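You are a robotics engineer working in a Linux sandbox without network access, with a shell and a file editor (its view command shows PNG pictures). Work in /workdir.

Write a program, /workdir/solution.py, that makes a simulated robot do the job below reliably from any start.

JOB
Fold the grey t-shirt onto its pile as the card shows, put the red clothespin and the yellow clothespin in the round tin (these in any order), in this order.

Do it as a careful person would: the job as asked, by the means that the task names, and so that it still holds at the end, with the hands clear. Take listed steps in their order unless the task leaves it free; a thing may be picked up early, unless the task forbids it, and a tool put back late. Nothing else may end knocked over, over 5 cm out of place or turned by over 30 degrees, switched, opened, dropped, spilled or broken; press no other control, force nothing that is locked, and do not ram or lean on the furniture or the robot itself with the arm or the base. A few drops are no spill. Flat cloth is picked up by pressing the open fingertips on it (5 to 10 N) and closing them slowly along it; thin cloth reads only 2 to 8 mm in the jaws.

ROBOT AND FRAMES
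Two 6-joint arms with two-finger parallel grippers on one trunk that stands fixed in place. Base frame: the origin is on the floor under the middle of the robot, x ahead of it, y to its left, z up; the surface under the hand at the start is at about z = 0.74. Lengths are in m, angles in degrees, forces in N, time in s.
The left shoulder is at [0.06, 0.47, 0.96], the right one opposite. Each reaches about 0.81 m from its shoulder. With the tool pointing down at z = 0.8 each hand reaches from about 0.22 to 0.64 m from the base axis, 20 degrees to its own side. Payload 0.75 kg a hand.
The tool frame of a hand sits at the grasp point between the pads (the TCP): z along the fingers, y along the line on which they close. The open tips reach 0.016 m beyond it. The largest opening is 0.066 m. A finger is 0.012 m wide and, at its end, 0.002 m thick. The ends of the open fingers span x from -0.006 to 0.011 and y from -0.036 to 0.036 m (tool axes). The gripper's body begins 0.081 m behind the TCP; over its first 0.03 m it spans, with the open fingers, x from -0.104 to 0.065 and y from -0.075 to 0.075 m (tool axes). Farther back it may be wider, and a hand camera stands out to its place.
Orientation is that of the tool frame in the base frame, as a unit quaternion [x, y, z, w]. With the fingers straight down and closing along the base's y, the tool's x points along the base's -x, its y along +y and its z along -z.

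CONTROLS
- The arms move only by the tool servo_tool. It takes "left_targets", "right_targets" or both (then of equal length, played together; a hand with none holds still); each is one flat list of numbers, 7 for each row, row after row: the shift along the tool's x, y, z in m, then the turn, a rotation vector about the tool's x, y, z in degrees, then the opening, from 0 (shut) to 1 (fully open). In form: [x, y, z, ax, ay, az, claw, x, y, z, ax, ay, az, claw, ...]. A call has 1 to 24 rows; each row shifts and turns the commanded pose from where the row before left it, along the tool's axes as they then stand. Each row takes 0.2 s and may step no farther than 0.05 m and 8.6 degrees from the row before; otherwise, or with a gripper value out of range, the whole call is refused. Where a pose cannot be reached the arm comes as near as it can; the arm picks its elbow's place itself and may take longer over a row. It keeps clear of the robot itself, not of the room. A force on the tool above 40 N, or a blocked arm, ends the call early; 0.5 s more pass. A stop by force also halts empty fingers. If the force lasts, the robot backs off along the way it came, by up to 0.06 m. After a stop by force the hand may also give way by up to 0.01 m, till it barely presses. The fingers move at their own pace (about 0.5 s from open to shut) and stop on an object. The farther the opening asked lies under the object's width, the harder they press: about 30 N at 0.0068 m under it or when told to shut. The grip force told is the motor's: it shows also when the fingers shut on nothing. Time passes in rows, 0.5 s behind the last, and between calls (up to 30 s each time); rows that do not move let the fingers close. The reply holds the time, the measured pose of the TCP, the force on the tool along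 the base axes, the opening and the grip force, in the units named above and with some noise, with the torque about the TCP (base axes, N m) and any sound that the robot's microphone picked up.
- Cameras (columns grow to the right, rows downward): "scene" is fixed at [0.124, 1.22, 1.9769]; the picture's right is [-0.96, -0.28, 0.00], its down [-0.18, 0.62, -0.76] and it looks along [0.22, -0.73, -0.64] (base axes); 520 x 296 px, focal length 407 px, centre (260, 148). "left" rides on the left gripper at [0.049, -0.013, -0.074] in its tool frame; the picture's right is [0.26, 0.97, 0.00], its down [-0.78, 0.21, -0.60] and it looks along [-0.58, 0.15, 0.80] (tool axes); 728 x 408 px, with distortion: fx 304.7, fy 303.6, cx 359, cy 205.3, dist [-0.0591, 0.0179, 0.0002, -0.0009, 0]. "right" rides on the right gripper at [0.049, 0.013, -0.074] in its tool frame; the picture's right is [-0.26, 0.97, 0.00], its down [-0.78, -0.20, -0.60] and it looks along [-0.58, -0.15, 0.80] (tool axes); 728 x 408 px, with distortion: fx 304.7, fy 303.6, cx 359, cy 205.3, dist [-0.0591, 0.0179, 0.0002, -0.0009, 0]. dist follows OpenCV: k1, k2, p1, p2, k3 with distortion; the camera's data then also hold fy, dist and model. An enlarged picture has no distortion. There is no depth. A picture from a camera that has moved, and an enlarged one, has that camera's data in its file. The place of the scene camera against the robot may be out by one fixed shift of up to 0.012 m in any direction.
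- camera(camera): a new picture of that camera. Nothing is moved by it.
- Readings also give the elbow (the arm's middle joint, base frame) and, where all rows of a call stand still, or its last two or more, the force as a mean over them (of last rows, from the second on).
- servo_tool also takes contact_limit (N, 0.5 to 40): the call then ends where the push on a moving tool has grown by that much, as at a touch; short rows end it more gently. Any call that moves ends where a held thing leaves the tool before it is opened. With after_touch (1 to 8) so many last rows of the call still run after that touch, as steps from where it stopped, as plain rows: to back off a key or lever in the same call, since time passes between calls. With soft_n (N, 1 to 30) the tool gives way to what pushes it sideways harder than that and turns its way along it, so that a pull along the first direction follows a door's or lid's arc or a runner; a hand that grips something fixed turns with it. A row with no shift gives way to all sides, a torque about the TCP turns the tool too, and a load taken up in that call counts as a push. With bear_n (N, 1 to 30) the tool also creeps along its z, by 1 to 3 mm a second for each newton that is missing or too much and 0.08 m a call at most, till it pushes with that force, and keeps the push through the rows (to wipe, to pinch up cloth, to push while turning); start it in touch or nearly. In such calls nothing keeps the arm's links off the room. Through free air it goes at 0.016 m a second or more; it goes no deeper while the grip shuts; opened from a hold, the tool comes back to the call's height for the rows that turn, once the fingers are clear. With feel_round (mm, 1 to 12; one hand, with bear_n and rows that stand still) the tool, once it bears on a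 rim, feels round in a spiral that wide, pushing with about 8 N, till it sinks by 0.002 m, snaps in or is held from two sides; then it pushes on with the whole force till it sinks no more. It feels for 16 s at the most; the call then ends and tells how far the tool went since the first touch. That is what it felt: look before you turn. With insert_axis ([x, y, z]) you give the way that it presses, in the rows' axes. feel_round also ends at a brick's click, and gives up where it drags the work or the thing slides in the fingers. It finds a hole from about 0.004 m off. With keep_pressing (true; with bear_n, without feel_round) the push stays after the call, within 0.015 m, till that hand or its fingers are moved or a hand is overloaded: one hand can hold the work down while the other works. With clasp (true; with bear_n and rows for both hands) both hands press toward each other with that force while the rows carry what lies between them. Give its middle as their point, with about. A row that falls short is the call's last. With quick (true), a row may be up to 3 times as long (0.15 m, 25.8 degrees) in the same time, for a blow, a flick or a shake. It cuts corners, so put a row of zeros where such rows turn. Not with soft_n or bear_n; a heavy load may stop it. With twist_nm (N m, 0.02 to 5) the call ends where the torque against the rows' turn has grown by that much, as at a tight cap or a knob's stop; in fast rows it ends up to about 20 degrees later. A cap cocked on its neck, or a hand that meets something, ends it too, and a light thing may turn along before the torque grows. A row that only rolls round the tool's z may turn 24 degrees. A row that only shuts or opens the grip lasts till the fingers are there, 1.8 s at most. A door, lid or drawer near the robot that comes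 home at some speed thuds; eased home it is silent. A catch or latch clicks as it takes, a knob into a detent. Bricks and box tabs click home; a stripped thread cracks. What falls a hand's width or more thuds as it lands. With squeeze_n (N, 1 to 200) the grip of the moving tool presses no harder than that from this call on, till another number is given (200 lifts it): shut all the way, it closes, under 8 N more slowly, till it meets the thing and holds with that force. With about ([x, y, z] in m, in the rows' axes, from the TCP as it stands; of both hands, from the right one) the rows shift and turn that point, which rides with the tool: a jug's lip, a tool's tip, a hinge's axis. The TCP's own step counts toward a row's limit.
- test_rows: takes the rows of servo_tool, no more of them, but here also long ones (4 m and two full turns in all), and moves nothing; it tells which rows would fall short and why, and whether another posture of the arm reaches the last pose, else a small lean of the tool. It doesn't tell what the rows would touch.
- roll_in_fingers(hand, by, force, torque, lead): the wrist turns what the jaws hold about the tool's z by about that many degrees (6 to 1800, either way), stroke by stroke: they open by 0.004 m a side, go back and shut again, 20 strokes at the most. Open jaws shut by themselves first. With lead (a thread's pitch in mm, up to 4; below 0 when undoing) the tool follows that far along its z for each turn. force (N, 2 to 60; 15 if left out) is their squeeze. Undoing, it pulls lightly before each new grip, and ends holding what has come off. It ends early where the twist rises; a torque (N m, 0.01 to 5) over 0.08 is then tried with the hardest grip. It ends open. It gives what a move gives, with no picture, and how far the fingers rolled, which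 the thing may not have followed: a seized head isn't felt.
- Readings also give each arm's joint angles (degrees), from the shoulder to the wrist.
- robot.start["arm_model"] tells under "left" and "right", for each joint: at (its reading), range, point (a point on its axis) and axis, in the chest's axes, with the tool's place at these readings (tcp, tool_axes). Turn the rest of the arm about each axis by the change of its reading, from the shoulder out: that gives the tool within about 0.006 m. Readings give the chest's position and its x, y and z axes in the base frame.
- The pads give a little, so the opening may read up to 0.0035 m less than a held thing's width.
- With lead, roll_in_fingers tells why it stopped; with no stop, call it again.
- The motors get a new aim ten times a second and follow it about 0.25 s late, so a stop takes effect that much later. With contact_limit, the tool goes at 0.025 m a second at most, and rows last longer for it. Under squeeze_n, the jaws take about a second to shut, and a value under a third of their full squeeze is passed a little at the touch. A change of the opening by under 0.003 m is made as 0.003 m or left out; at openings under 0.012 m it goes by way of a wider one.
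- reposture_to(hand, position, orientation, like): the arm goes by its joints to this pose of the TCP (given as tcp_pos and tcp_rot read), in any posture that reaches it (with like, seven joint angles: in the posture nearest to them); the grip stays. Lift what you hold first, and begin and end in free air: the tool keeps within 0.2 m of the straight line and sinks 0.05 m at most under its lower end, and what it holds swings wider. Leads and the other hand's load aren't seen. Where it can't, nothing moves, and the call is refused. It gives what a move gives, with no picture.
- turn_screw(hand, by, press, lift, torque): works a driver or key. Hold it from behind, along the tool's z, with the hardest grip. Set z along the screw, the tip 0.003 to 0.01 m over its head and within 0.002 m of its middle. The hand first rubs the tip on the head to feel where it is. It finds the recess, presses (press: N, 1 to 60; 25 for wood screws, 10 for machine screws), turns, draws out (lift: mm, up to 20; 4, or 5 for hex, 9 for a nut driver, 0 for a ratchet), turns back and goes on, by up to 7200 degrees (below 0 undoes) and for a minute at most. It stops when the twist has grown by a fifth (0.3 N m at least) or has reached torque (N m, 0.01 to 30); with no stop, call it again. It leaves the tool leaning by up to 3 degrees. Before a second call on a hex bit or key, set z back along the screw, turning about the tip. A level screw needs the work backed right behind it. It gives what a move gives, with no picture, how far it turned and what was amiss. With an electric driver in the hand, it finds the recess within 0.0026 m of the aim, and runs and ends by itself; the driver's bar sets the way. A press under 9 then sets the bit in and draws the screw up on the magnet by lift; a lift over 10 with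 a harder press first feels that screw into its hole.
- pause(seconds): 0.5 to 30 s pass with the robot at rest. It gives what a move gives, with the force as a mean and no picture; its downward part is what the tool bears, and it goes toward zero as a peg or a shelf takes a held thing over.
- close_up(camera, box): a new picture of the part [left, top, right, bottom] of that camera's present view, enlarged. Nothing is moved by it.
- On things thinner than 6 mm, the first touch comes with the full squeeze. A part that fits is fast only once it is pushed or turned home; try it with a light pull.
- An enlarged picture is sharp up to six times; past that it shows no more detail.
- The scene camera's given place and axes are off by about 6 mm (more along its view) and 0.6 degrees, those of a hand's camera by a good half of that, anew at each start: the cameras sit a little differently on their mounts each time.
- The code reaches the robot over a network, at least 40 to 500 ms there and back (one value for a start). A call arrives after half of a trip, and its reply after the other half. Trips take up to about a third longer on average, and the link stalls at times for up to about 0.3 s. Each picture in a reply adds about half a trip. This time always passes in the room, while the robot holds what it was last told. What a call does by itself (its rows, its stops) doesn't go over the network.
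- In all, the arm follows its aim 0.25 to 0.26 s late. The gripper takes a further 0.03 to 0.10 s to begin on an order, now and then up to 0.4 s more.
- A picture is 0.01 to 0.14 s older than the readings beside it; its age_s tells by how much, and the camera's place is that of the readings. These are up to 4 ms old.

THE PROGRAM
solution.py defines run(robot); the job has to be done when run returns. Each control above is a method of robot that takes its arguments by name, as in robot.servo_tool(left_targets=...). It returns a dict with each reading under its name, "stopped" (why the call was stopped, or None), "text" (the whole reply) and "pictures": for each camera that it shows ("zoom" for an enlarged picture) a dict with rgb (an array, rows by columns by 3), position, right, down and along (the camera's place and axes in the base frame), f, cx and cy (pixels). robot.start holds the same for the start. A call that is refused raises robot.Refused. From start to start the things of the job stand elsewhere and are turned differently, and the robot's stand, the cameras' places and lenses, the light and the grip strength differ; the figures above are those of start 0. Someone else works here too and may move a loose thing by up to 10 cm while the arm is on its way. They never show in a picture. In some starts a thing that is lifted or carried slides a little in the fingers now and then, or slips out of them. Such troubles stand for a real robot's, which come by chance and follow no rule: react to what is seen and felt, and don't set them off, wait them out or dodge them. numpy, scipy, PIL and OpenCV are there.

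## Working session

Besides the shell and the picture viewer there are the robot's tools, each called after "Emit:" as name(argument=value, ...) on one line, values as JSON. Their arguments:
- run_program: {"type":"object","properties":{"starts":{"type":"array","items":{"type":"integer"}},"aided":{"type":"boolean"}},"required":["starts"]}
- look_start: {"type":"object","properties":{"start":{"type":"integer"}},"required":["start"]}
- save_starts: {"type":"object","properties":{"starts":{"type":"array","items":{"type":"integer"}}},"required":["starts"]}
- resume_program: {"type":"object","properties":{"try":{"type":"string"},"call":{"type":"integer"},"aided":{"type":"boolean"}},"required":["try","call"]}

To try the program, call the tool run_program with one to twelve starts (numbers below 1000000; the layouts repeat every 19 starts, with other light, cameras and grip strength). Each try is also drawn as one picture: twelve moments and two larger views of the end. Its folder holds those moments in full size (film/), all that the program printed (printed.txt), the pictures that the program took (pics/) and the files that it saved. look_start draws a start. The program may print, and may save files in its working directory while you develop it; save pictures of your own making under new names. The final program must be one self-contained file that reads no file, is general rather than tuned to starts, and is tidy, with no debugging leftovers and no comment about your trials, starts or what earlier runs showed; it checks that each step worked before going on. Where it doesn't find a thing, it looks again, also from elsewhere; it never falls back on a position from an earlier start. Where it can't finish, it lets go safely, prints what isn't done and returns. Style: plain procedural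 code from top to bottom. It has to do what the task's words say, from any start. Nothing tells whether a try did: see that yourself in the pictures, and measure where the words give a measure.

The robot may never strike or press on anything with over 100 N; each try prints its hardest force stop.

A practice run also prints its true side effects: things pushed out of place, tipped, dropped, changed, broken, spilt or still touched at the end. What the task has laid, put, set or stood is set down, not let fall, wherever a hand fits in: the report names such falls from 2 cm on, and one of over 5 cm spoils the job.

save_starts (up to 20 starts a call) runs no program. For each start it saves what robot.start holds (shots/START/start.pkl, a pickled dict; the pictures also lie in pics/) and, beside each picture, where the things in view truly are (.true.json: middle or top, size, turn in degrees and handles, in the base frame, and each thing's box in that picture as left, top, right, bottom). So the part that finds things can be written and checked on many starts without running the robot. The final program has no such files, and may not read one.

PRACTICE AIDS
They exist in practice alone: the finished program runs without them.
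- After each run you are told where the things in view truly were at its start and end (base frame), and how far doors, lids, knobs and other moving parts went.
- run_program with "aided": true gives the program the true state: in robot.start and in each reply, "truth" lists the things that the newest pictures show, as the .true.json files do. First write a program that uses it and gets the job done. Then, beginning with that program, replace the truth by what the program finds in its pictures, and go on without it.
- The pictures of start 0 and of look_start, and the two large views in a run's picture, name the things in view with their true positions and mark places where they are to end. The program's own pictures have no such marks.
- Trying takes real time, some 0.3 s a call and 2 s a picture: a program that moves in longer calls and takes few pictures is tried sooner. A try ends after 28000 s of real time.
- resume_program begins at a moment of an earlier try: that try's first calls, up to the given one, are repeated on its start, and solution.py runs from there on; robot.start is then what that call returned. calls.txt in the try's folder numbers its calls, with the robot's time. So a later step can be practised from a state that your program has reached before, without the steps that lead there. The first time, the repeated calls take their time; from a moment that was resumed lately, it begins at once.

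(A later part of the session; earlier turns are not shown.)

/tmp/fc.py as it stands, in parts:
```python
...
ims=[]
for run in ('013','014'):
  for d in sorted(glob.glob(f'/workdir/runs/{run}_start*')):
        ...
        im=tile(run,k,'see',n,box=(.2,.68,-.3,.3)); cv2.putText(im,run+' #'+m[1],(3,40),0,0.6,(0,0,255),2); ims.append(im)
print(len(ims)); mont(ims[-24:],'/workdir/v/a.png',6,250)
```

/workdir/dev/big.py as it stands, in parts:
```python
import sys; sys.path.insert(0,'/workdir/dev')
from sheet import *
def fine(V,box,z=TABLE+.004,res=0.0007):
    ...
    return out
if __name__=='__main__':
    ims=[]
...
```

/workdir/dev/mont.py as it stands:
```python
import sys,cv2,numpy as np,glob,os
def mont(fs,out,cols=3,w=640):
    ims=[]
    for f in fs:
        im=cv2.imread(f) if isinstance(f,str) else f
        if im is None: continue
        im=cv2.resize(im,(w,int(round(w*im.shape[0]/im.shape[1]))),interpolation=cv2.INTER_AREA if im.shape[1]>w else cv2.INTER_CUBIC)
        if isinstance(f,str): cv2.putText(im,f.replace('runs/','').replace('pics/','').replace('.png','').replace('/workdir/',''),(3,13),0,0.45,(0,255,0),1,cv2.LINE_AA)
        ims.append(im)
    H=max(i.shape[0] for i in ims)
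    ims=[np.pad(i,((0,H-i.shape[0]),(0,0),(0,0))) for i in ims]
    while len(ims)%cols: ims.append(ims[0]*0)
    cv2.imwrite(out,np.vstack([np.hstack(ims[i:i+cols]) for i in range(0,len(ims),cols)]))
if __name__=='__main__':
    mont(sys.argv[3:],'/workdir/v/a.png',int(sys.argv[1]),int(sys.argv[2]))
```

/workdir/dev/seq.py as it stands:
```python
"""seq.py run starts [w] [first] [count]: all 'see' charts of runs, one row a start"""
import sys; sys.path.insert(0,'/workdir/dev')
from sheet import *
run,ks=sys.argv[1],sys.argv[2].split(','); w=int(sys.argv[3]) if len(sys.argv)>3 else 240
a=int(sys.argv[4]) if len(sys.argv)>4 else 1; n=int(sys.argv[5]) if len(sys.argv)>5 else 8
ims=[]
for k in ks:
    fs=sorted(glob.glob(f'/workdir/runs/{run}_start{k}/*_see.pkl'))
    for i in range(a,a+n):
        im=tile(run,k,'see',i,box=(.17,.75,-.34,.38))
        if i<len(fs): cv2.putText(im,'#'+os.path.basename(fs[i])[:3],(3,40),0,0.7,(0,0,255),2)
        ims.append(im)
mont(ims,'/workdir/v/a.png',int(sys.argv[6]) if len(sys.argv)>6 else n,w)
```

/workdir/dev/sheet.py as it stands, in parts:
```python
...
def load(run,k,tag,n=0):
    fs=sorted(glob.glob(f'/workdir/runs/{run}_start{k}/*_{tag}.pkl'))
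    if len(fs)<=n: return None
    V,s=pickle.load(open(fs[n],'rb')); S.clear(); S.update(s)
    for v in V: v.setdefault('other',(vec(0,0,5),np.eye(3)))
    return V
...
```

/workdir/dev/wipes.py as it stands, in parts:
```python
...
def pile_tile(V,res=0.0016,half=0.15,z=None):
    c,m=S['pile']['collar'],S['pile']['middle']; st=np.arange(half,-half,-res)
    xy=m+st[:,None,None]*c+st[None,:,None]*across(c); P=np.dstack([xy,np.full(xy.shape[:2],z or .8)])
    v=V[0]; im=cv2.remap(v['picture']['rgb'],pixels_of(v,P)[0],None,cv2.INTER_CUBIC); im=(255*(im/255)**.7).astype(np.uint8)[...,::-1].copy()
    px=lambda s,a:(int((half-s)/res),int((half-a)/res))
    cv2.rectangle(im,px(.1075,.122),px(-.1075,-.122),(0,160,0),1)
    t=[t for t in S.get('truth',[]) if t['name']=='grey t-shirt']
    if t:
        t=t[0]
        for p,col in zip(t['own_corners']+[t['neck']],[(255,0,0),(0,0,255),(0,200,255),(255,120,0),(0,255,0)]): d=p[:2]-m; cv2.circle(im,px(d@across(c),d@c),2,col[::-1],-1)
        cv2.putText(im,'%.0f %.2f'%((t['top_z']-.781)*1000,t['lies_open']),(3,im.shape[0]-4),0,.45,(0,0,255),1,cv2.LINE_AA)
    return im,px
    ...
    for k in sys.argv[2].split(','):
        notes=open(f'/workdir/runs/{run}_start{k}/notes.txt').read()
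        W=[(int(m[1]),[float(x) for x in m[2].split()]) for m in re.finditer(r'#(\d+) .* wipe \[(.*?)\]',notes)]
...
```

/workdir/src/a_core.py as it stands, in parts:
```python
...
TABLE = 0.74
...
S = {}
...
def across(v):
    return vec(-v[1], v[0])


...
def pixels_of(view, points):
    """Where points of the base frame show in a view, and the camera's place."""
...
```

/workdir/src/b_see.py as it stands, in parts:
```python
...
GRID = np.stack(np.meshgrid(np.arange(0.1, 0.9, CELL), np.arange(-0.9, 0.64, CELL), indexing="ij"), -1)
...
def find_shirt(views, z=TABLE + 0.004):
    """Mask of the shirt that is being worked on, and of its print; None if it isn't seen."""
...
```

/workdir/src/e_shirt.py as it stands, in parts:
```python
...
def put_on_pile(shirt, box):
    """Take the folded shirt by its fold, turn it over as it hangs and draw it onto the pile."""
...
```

View /workdir/v/a.png

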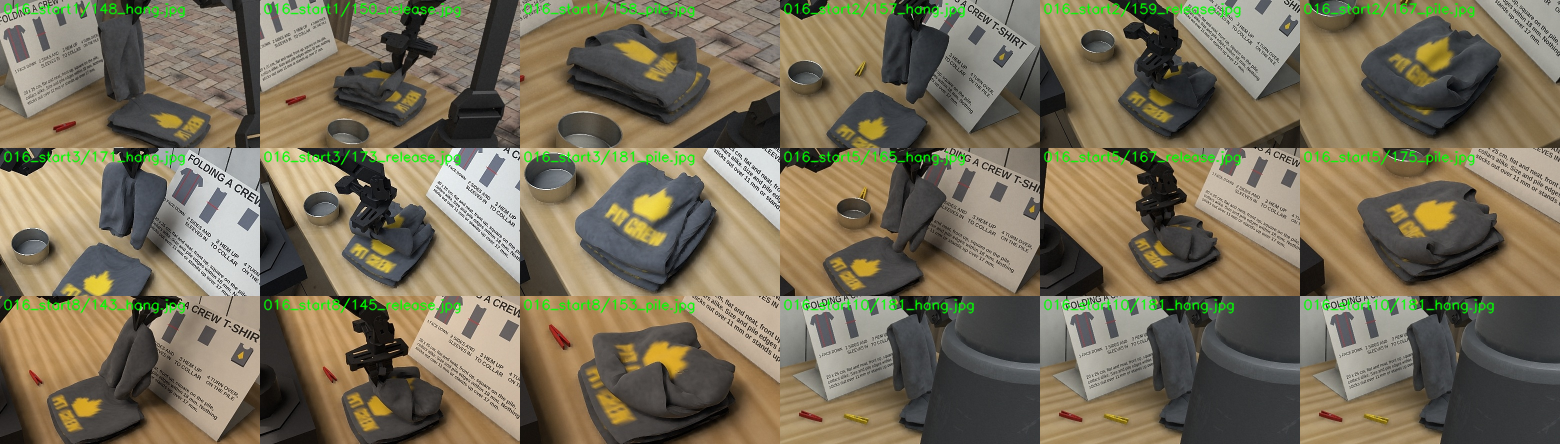

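```bash
cd /workdir && cat > dev/st2.py <<'EOF'
import sys,pickle,time; sys.path.insert(0,'/workdir/dev')
from big import *
def relief(views,res=0.002,half=0.15):
    steps=np.arange(half,-half,-res); c=S['pile']['collar']
    xy=S['pile']['middle']+steps[:,None,None]*c+steps[None,:,None]*across(c)
    level=lambda z: np.dstack([xy,np.broadcast_to(z,xy.shape[:2])])
    grains=[]
    for v in views:
        g=np.log(v['picture']['rgb'].astype(np.float32).mean(2)+5)
        g=cv2.GaussianBlur(g,(0,0),1.5)-cv2.GaussianBlur(g,(0,0),5.0)
        grains.append(g/np.sqrt(cv2.GaussianBlur(g*g,(0,0),4.0)+1e-5))
    zs=np.arange(TABLE-.012,TABLE+.125,0.002)
    pix=[[pixels_of(v,level(z))[0] for z in zs] for v in views]
    def stack(i,shift=(0,0),every=1): return np.array([cv2.remap(grains[i],p[::every,::every]+np.float32(shift),None,cv2.INTER_LINEAR) for p in pix[i]])
    def blur(a,s): return np.array([cv2.GaussianBlur(x,(0,0),s) for x in a])
    st=[stack(0)]; small=[stack(0,every=2)]; shifts=[]
    for i in range(1,len(views)):
        best=(0,0)
        for stepsize in (3,1):
            cand=[(best[0]+a*stepsize,best[1]+b*stepsize) for a in (-2,-1,0,1,2) for b in (-2,-1,0,1,2)]
            sc=[blur(sum(small)*stack(i,c,2),2).max(0)[15:-15,15:-15].mean()-5e-4*np.hypot(*c) for c in cand]
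            best=cand[int(np.argmax(sc))]
        shifts.append((best,round(max(sc),2))); st.append(stack(i,best)); small.append(stack(i,best,2))
    score=sum(a*b for a,b in itertools.combinations(st,2))/3
    score=blur(score,2.0)
    cost=np.moveaxis(1-score,0,-1); total=np.zeros_like(cost)
    for flip,T in itertools.product((1,-1),(0,1)):
        C=(cost.swapaxes(0,1) if T else cost)[::flip]; out=(total.swapaxes(0,1) if T else total)[::flip]; L=C[0]
        for r in range(len(C)):
            m=L.min(1,keepdims=True); P=np.pad(L,((0,0),(2,2)),constant_values=99)
            L=C[r]+np.minimum.reduce([L,P[:,1:-3]+.15,P[:,3:-1]+.15,P[:,:-4]+.4,P[:,4:]+.4,np.broadcast_to(m+3,L.shape)])-m; out[r]+=L
    idx=total.argmin(2); H=cv2.medianBlur(zs[idx].astype(np.float32),5); conf=np.take_along_axis(score,idx[None],0)[0]
    rgb=cv2.remap(views[0]['picture']['rgb'],pixels_of(views[0],level(H))[0],None,cv2.INTER_LINEAR)
    return H,conf,rgb,shifts
if __name__=='__main__':
    ims=[]
    for a in sys.argv[2].split(','):
      for n in (0,1):
        V=load(sys.argv[1],a,'zoom',n)
        if V is None: continue
        t=time.time(); H,c,rgb,sh=relief(V); tz=[t for t in S['truth'] if t['name']=='grey t-shirt'][0]['top_z']
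        print(a,n,round(time.time()-t,1),sh,[v['lean'] for v in V],np.percentile(H[25:-25,25:-25],(5,50,99.5)),'true top',tz)
        hm=cv2.applyColorMap(np.clip((H-.77)/.08*255,0,255).astype(np.uint8),cv2.COLORMAP_TURBO); cv2.rectangle(hm,(21,14),(129,136),(255,255,255),1)
        ims+=[(255*(rgb[...,::-1]/255)**.7).astype(np.uint8),hm]
    mont(ims,'/workdir/v/a.png',6,250)
EOF
python dev/st2.py 016 1,2,3,5,8
```

```text
1 0 1.2 [((6, -1), np.float64(0.55)), ((5, 6), np.float64(1.13))] [0, 0, 16] [0.786 0.802 0.832] true top 0.844
1 1 1.2 [((5, 0), np.float64(0.63)), ((4, 6), np.float64(1.25))] [0, 0, 16] [0.788 0.796 0.81 ] true top 0.825
2 0 1.1 [((5, -2), np.float64(0.56)), ((3, 2), np.float64(1.2))] [4, 4, 18] [0.786 0.8   0.828] true top 0.848
2 1 1.1 [((4, -1), np.float64(0.64)), ((3, 2), np.float64(1.31))] [4, 4, 18] [0.786 0.794 0.814] true top 0.822
3 0 1.1 [((5, -2), np.float64(0.55)), ((3, 2), np.float64(1.19))] [2, 2, 16] [0.784 0.804 0.82 ] true top 0.828
5 0 1.1 [((5, -2), np.float64(0.48)), ((3, 3), np.float64(0.98))] [2, 2, 18] [0.784 0.806 0.826] true top 0.842
5 1 1.2 [((1, 0), np.float64(0.51)), ((1, 2), np.float64(1.01))] [2, 2, 18] [0.788 0.804 0.814] true top 0.821
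8 0 1.1 [((2, -1), np.float64(0.46)), ((0, 0), np.float64(0.95))] [0, 0, 16] [0.77  0.822 0.844] true top 0.844
8 1 1.1 [((6, -3), np.float64(0.55)), ((3, 3), np.float64(1.14))] [0, 0, 16] [0.79  0.808 0.832] true top 0.843
```

View /workdir/v/a.png

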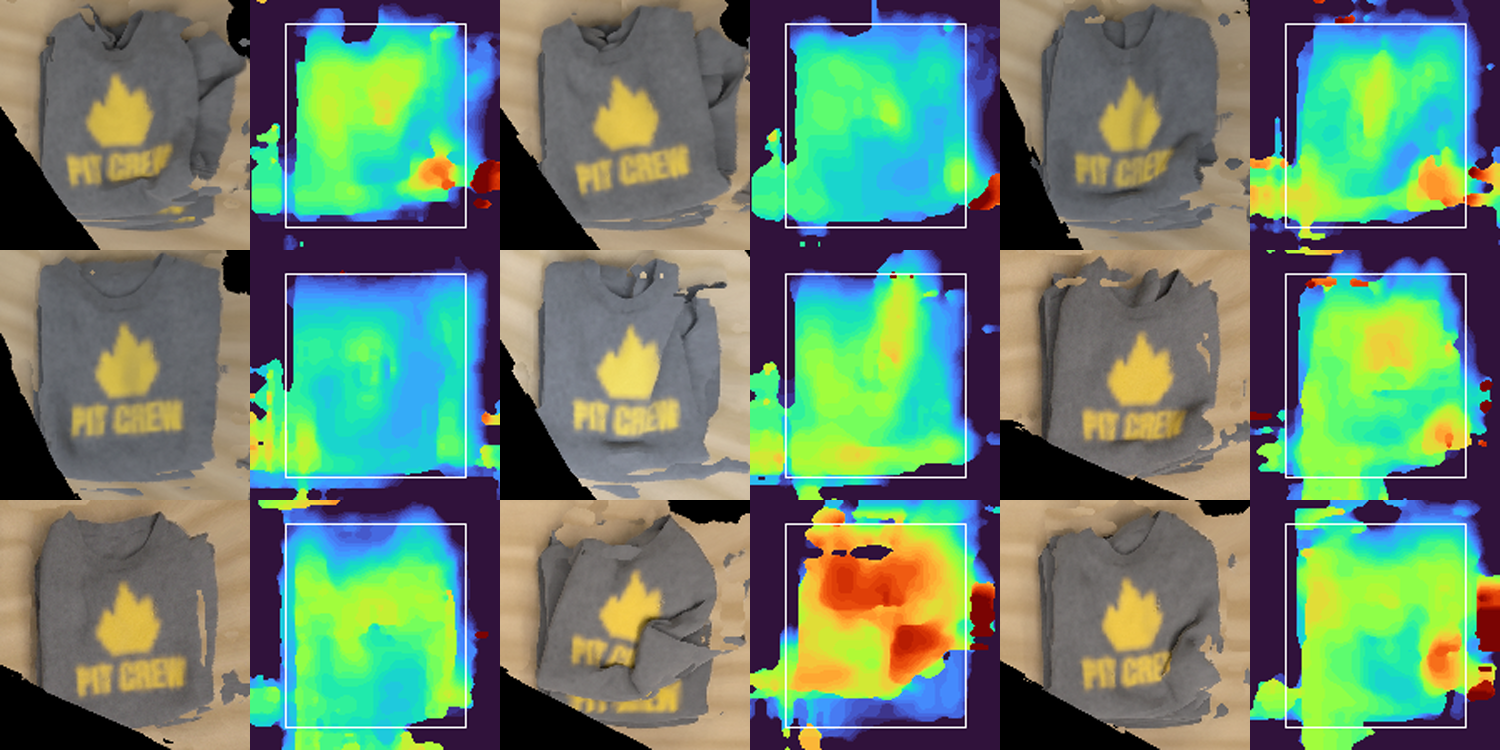

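```bash
cd /workdir && cat > /tmp/pk.py <<'EOF'
import sys; sys.path.insert(0,'/workdir/dev')
from big import *
ims=[]
for run,ks in (('016',(1,2,3,5,8,10)),('014',(0,6,7,15))):
  for k in ks:
    d=f'/workdir/runs/{run}_start{k}'; notes=open(d+'/notes.txt').read(); n=int(re.search(r'#(\d+) .*> put_on_pile',notes)[1])
    nums=[int(os.path.basename(f)[:3]) for f in sorted(glob.glob(d+'/*_see.pkl'))]; V=load(run,k,'see',nums.index(n))
    t=[t for t in S['truth'] if t['name']=='grey t-shirt'][0]
    tips=re.search(r"> put_on_pile.*?'tips', array\(\[(.*?)\]",notes,re.S)[1]; tips=np.array([float(x) for x in tips.split(',')])
    c=np.array(t['corners']); f=c[np.argsort(c[:,1])[:2]]
    print(run,k,'fold corners',f.ravel(),'mid',f.mean(0)[:2],'tips',tips[:2],'off',(tips-f.mean(0))[:2],'neck',t['neck'][:2])
    if run=='016':
        m=GRID[find_shirt(V)['mask']].mean(0); b=(m[0]-.14,m[0]+.14,m[1]-.15,m[1]+.15); im=fine(V,b,res=.0012,z=.76)
        cv2.circle(im,(int((b[3]-tips[1])/.0012),int((b[1]-tips[0])/.0012)),3,(0,255,0),-1); ims.append(im)
mont(ims,'/workdir/v/b.png',6,250)
EOF
python /tmp/pk.py; python dev/mont.py 3 500 runs/016_start1/148_hang.jpg runs/016_start2/157_hang.jpg runs/016_start3/171_hang.jpg runs/016_start5/165_hang.jpg runs/016_start8/143_hang.jpg runs/016_start3/173_release.jpg; python -c "
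import cv2,numpy as np
a=cv2.imread('/workdir/v/a.png');b=cv2.imread('/workdir/v/b.png');cv2.imwrite('/workdir/v/a.png',np.vstack([b,a]))"
```

```text
Traceback (most recent call last):
  File "/tmp/pk.py", line 7, in <module>
    nums=[int(os.path.basename(f)[:3]) for f in sorted(glob.glob(d+'/*_see.pkl'))]; V=load(run,k,'see',nums.index(n))
                                                                                                       ~~~~~~~~~~^^^
ValueError: 143 is not in list
Traceback (most recent call last):
  File "<string>", line 3, in <module>
    a=cv2.imread('/workdir/v/a.png');b=cv2.imread('/workdir/v/b.png');cv2.imwrite('/workdir/v/a.png',np.vstack([b,a]))
                                                                                                     ~~~~~~~~~^^^^^^^
ValueError: all the input array dimensions except for the concatenation axis must match exactly, but along dimension 1, the array at index 0 has size 1960 and the array at index 1 has size 1500
```

View /workdir/v/a.png

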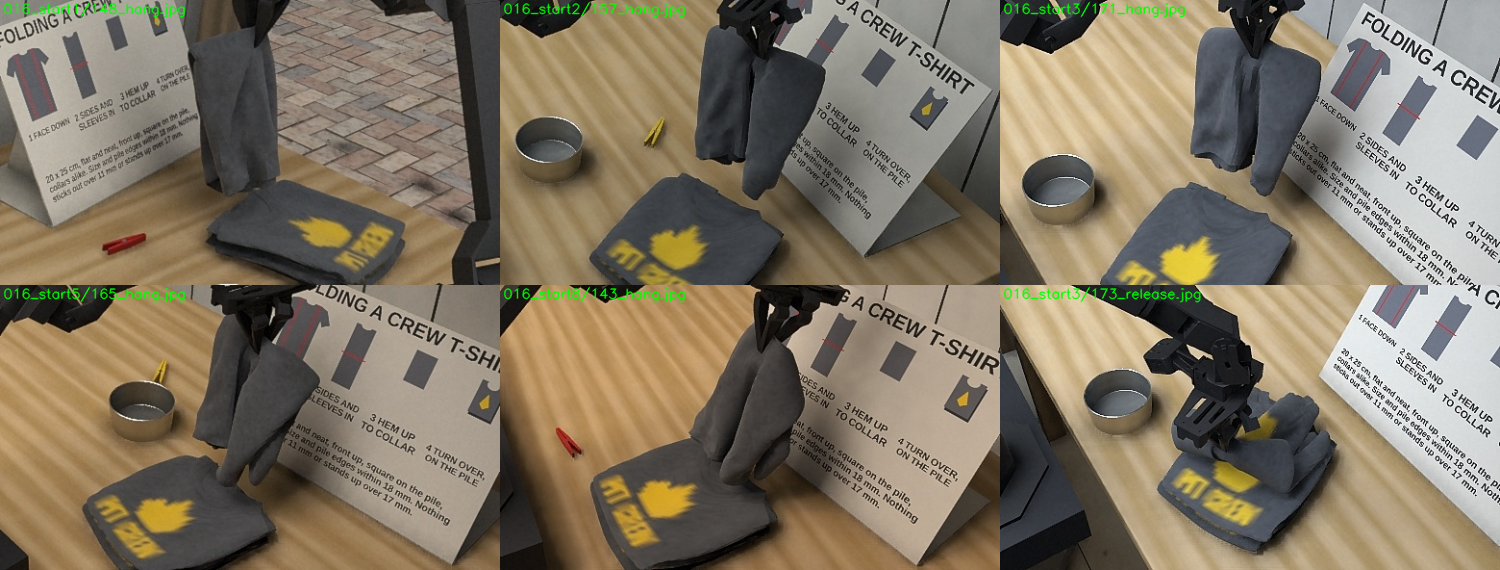

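```bash
cd /workdir && sed -i 's/nums.index(n))/max(i for i,a in enumerate(nums) if a<=n))/' /tmp/pk.py && python /tmp/pk.py
```

```text
016 1 fold corners [ 0.461 -0.102  0.764  0.259 -0.087  0.752] mid [ 0.36  -0.095] tips [ 0.361 -0.073] off [0.001 0.021] neck [0.395, 0.125]
016 2 fold corners [ 0.463 -0.098  0.753  0.262 -0.09   0.765] mid [ 0.363 -0.094] tips [ 0.363 -0.079] off [0.    0.015] neck [0.393, 0.13]
016 3 fold corners [ 0.469 -0.112  0.756  0.263 -0.099  0.752] mid [ 0.366 -0.106] tips [ 0.368 -0.086] off [0.002 0.02 ] neck [0.39, 0.126]
016 5 fold corners [ 0.457 -0.11   0.765  0.25  -0.075  0.747] mid [ 0.354 -0.092] tips [ 0.362 -0.076] off [0.009 0.017] neck [0.38, 0.128]
016 8 fold corners [ 0.471 -0.092  0.761  0.264 -0.069  0.754] mid [ 0.367 -0.081] tips [ 0.375 -0.065] off [0.007 0.016] neck [0.4, 0.132]
016 10 fold corners [ 0.45  -0.093  0.753  0.246 -0.079  0.749] mid [ 0.348 -0.086] tips [ 0.362 -0.064] off [0.014 0.022] neck [0.378, 0.133]
014 0 fold corners [ 0.282 -0.093  0.756  0.483 -0.09   0.765] mid [ 0.382 -0.091] tips [ 0.382 -0.065] off [-0.001  0.027] neck [0.4, 0.135]
014 6 fold corners [ 0.271 -0.115  0.767  0.482 -0.094  0.756] mid [ 0.377 -0.105] tips [ 0.37  -0.095] off [-0.007  0.009] neck [0.393, 0.124]
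014 7 fold corners [ 0.288 -0.099  0.752  0.485 -0.099  0.763] mid [ 0.386 -0.099] tips [ 0.381 -0.075] off [-0.005  0.024] neck [0.408, 0.133]
014 15 fold corners [ 0.495 -0.099  0.769  0.278 -0.081  0.756] mid [ 0.387 -0.09 ] tips [ 0.381 -0.068] off [-0.006  0.022] neck [0.417, 0.13]
```

View /workdir/v/b.png

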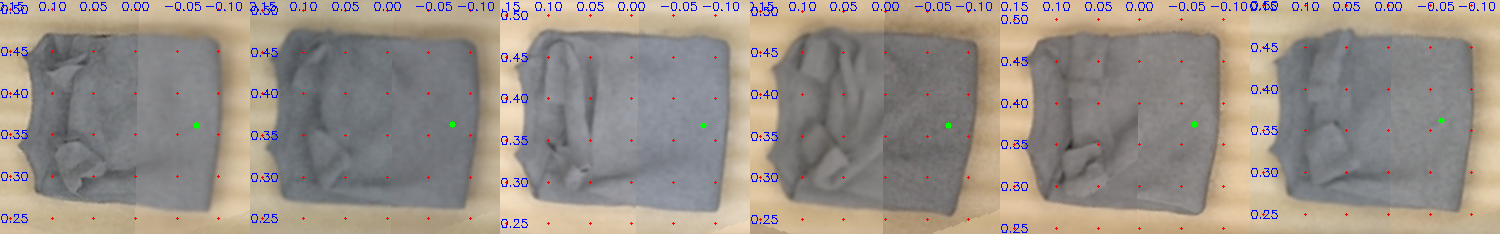

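```bash
cd /workdir && fs=""; for rk in 016:1 016:2 016:3 016:8 014:6 014:9 016:0 016:4 016:10 016:14 016:17 014:2; do r=${rk%:*}; k=${rk#*:}; n=$(grep -m1 "< far_corner" runs/${r}_start$k/notes.txt | sed -E 's/#([0-9]+).*/\1/'); f=$(ls runs/${r}_start$k/*_hang.jpg | awk -F/ -v n=$n '{split($3,a,"_"); if (a[1]+0>n) print}' | head -1); fs="$fs $f"; grep -m2 " lay " runs/${r}_start$k/notes.txt | tail -1 | sed -E 's/.*lay \(([0-9.]{5}).*apart ([0-9.]+)(.*)/\1 \2 \3/' | tr '\n' ' '; echo $rk; done; python dev/mont.py 4 390 $fs
```

```text
0.384 0.372  [(0.0026, [2.2, -2.7, 4.5]), (0.0026, [2.1, 3.7, 4.4])] 016:1
0.384 0.378  [(0.0029, [1.3, -1.5, 4.7]), (0.0029, [1.2, 3.2, 4.2])] 016:2
0.405 0.398  [(0.0027, [1.5, -3.1, 4.6]), (0.003, [1.2, 2.4, 4.0])] 016:3
0.411 0.406  [(0.0022, [1.2, -2.1, 5.3]), (0.0027, [1.8, 2.8, 4.7])] 016:8
0.401 0.391  [(0.0027, [2.2, -2.2, 4.3]), (0.0027, [0.8, 2.0, 3.5])] 014:6
0.411 0.400  [(0.0029, [3.3, -3.3, 5.0]), (0.0025, [2.6, 2.9, 3.5])] 014:9
0.380 0.370  [(0.0026, [1.8, -1.8, 4.5]), (0.0026, [1.6, 1.4, 4.2])] 016:0
0.386 0.382  [(0.0031, [-2.9, 3.5, 2.7]), (0.0027, [1.4, 3.7, 3.9])] 016:4
0.381 0.372  [(0.0027, [2.7, -2.2, 5.1]), (0.0027, [2.1, 1.6, 4.0])] 016:10
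0.382 0.371  [(0.0031, [1.6, -0.5, 4.1]), (0.0034, [1.7, 3.5, 3.7])] 016:14
0.378 0.368  [(0.0029, [2.1, -1.3, 5.3]), (0.003, [2.0, 1.4, 4.2])] 016:17
0.408 0.398  [(0.0025, [1.8, -1.3, 4.1]), (0.0027, [1.8, 2.0, 4.8])] 014:2
```

View /workdir/v/a.png

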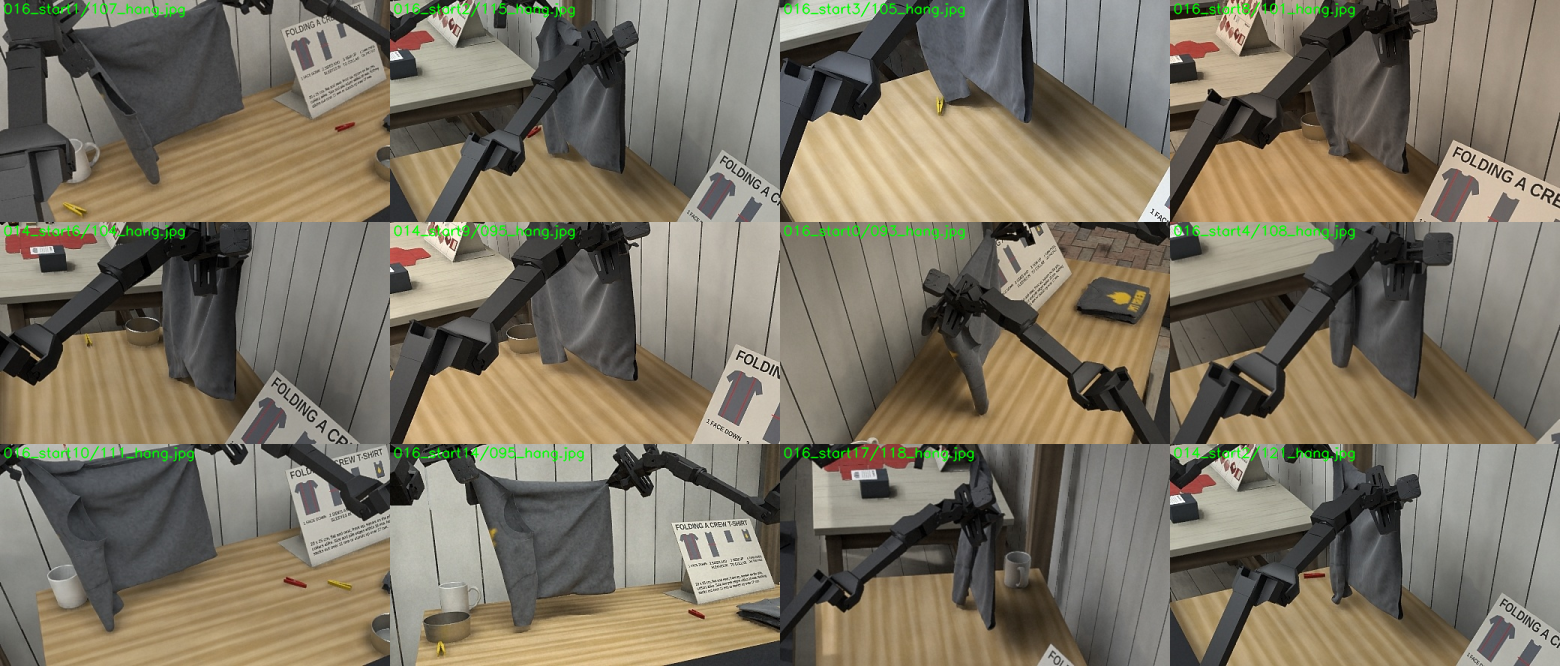

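```bash
cd /workdir && python dev/seq.py 016 12,14,11,17,3 188 5 8; cat > /tmp/fc2.py <<'EOF'
exec(open('/tmp/fc.py').read().replace("('013','014')","('016',)").replace("print(len(ims)); mont","#"))
EOF
python /tmp/fc2.py | cut -c1-220; grep -E "clear_work|bring" runs/016_start3/notes.txt | cut -c1-250 | head
```

```text
016 0 89 hemA,hemB,slvB,slvA to tip [0.01 0.27 0.16 0.4 ] to hand [0.39 0.42 0.39 0.07] ['hem 0.010/0.002', 'oth 0.014/0.002', 'own 0.030/0.005'] 0.0021
016 0 114 hemA,hemB,slvB,slvA to tip [0.36 0.13 0.43 0.01] to hand [0.44 0.3  0.02 0.42] ['hem 0.025/0.031', 'oth 0.007/0.005', 'own 0.028/0.027'] 0.0
016 1 103 hemA,hemB,slvB,slvA to tip [0.01 0.32 0.23 0.38] to hand [0.39 0.45 0.39 0.07] ['hem 0.003/0.002', 'oth 0.020/0.003', 'own 0.029/0.003'] 0.0021
016 10 107 hemA,hemB,slvB,slvA to tip [0.   0.33 0.24 0.35] to hand [0.37 0.44 0.37 0.06] ['hem 0.006/0.002', 'oth 0.016/0.003', 'own 0.030/0.003'] 0.0019
016 10 132 hemA,hemB,slvB,slvA to tip [0.37 0.11 0.41 0.02] to hand [0.45 0.31 0.   0.39] ['hem 0.024/0.032', 'oth 0.005/0.004', 'own 0.027/0.043'] 0.0
016 11 95 hemA,hemB,slvB,slvA to tip [0.03 0.3  0.05 0.37] to hand [0.39 0.44 0.39 0.07] ['hem 0.017/0.005', 'oth 0.013/0.010', 'own 0.028/0.046'] 0.0025
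016 11 123 hemA,hemB,slvB,slvA to tip [0.05 0.28 0.   0.42] to hand [0.38 0.44 0.42 0.01] ['hem 0.017/0.003', 'oth 0.006/0.002', 'own 0.025/0.017'] 0.0002
016 12 93 hemA,hemB,slvB,slvA to tip [0.04 0.22 0.01 0.39] to hand [0.4  0.42 0.42 0.07] ['hem 0.023/0.004', 'oth 0.006/0.004', 'own 0.029/0.039'] 0.003
016 12 122 hemA,hemB,slvB,slvA to tip [0.01 0.31 0.17 0.35] to hand [0.36 0.45 0.45 0.03] ['hem 0.018/0.006', 'oth 0.017/0.016', 'own 0.026/0.030'] 0.0021
016 12 139 hemA,hemB,slvB,slvA to tip [0.29 0.04 0.4  0.01] to hand [0.02 0.27 0.47 0.32] ['hem 0.013/0.003', 'oth 0.023/0.036', 'own 0.006/0.002'] 0.0
016 14 91 hemA,hemB,slvB,slvA to tip [0.01 0.29 0.12 0.39] to hand [0.4  0.44 0.4  0.08] ['hem 0.006/0.002', 'oth 0.016/0.005', 'own 0.028/0.010'] 0.0028
016 14 138 hemA,hemB,slvB,slvA to tip [0.3  0.37 0.01 0.22] to hand [0.35 0.41 0.33 0.16] ['hem 0.019/0.003', 'oth 0.022/0.010', 'own 0.028/0.016'] 0.0
016 17 114 hemA,hemB,slvB,slvA to tip [0.   0.33 0.23 0.4 ] to hand [0.39 0.43 0.37 0.08] ['hem 0.005/0.002', 'oth 0.017/0.002', 'own 0.028/0.003'] 0.0021
016 17 140 hemA,hemB,slvB,slvA to tip [0.36 0.13 0.42 0.01] to hand [0.41 0.3  0.03 0.43] ['hem 0.026/0.003', 'oth 0.008/0.004', 'own 0.027/0.030'] 0.0
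016 2 111 hemA,hemB,slvB,slvA to tip [0.01 0.33 0.24 0.38] to hand [0.38 0.44 0.39 0.07] ['hem 0.003/0.002', 'oth 0.021/0.003', 'own 0.028/0.005'] 0.002
016 3 101 hemA,hemB,slvB,slvA to tip [0.   0.32 0.18 0.38] to hand [0.41 0.46 0.4  0.09] ['hem 0.008/0.002', 'oth 0.014/0.003', 'own 0.030/0.003'] 0.0014
016 4 104 hemA,hemB,slvB,slvA to tip [0.01 0.31 0.21 0.37] to hand [0.39 0.44 0.39 0.07] ['hem 0.005/0.003', 'oth 0.018/0.003', 'own 0.029/0.003'] 0.0018
016 4 132 hemA,hemB,slvB,slvA to tip [0.11 0.38 0.01 0.46] to hand [0.37 0.48 0.47 0.04] ['hem 0.023/0.002', 'oth 0.005/0.003', 'own 0.029/0.036'] 0.0048
016 5 105 hemA,hemB,slvB,slvA to tip [0.07 0.38 0.01 0.38] to hand [0.39 0.45 0.41 0.06] ['hem 0.014/0.004', 'oth 0.008/0.004', 'own 0.024/0.036'] 0.004
016 8 97 hemA,hemB,slvB,slvA to tip [0.01 0.3  0.11 0.42] to hand [0.4  0.46 0.41 0.08] ['hem 0.008/0.002', 'oth 0.017/0.009', 'own 0.030/0.053'] 0.0026
#30 t=29 real=98 > clear_work_area
#30 t=29 real=98 > bring
#47 t=72 real=167 < bring False
#47 t=72 real=167 > bring
#60 t=99 real=216 < bring True
#62 t=104 real=225 > bring
#72 t=125 real=273 < bring True
#72 t=125 real=273 < clear_work_area {'tin': (array([ 0.32, -0.39]), 0.0), 'red': (array([ 0.2829, -0.8122]), -33.726372662479626), 'yellow': (array([0.6554, 0.1592]), 59.516808332931866)}
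```

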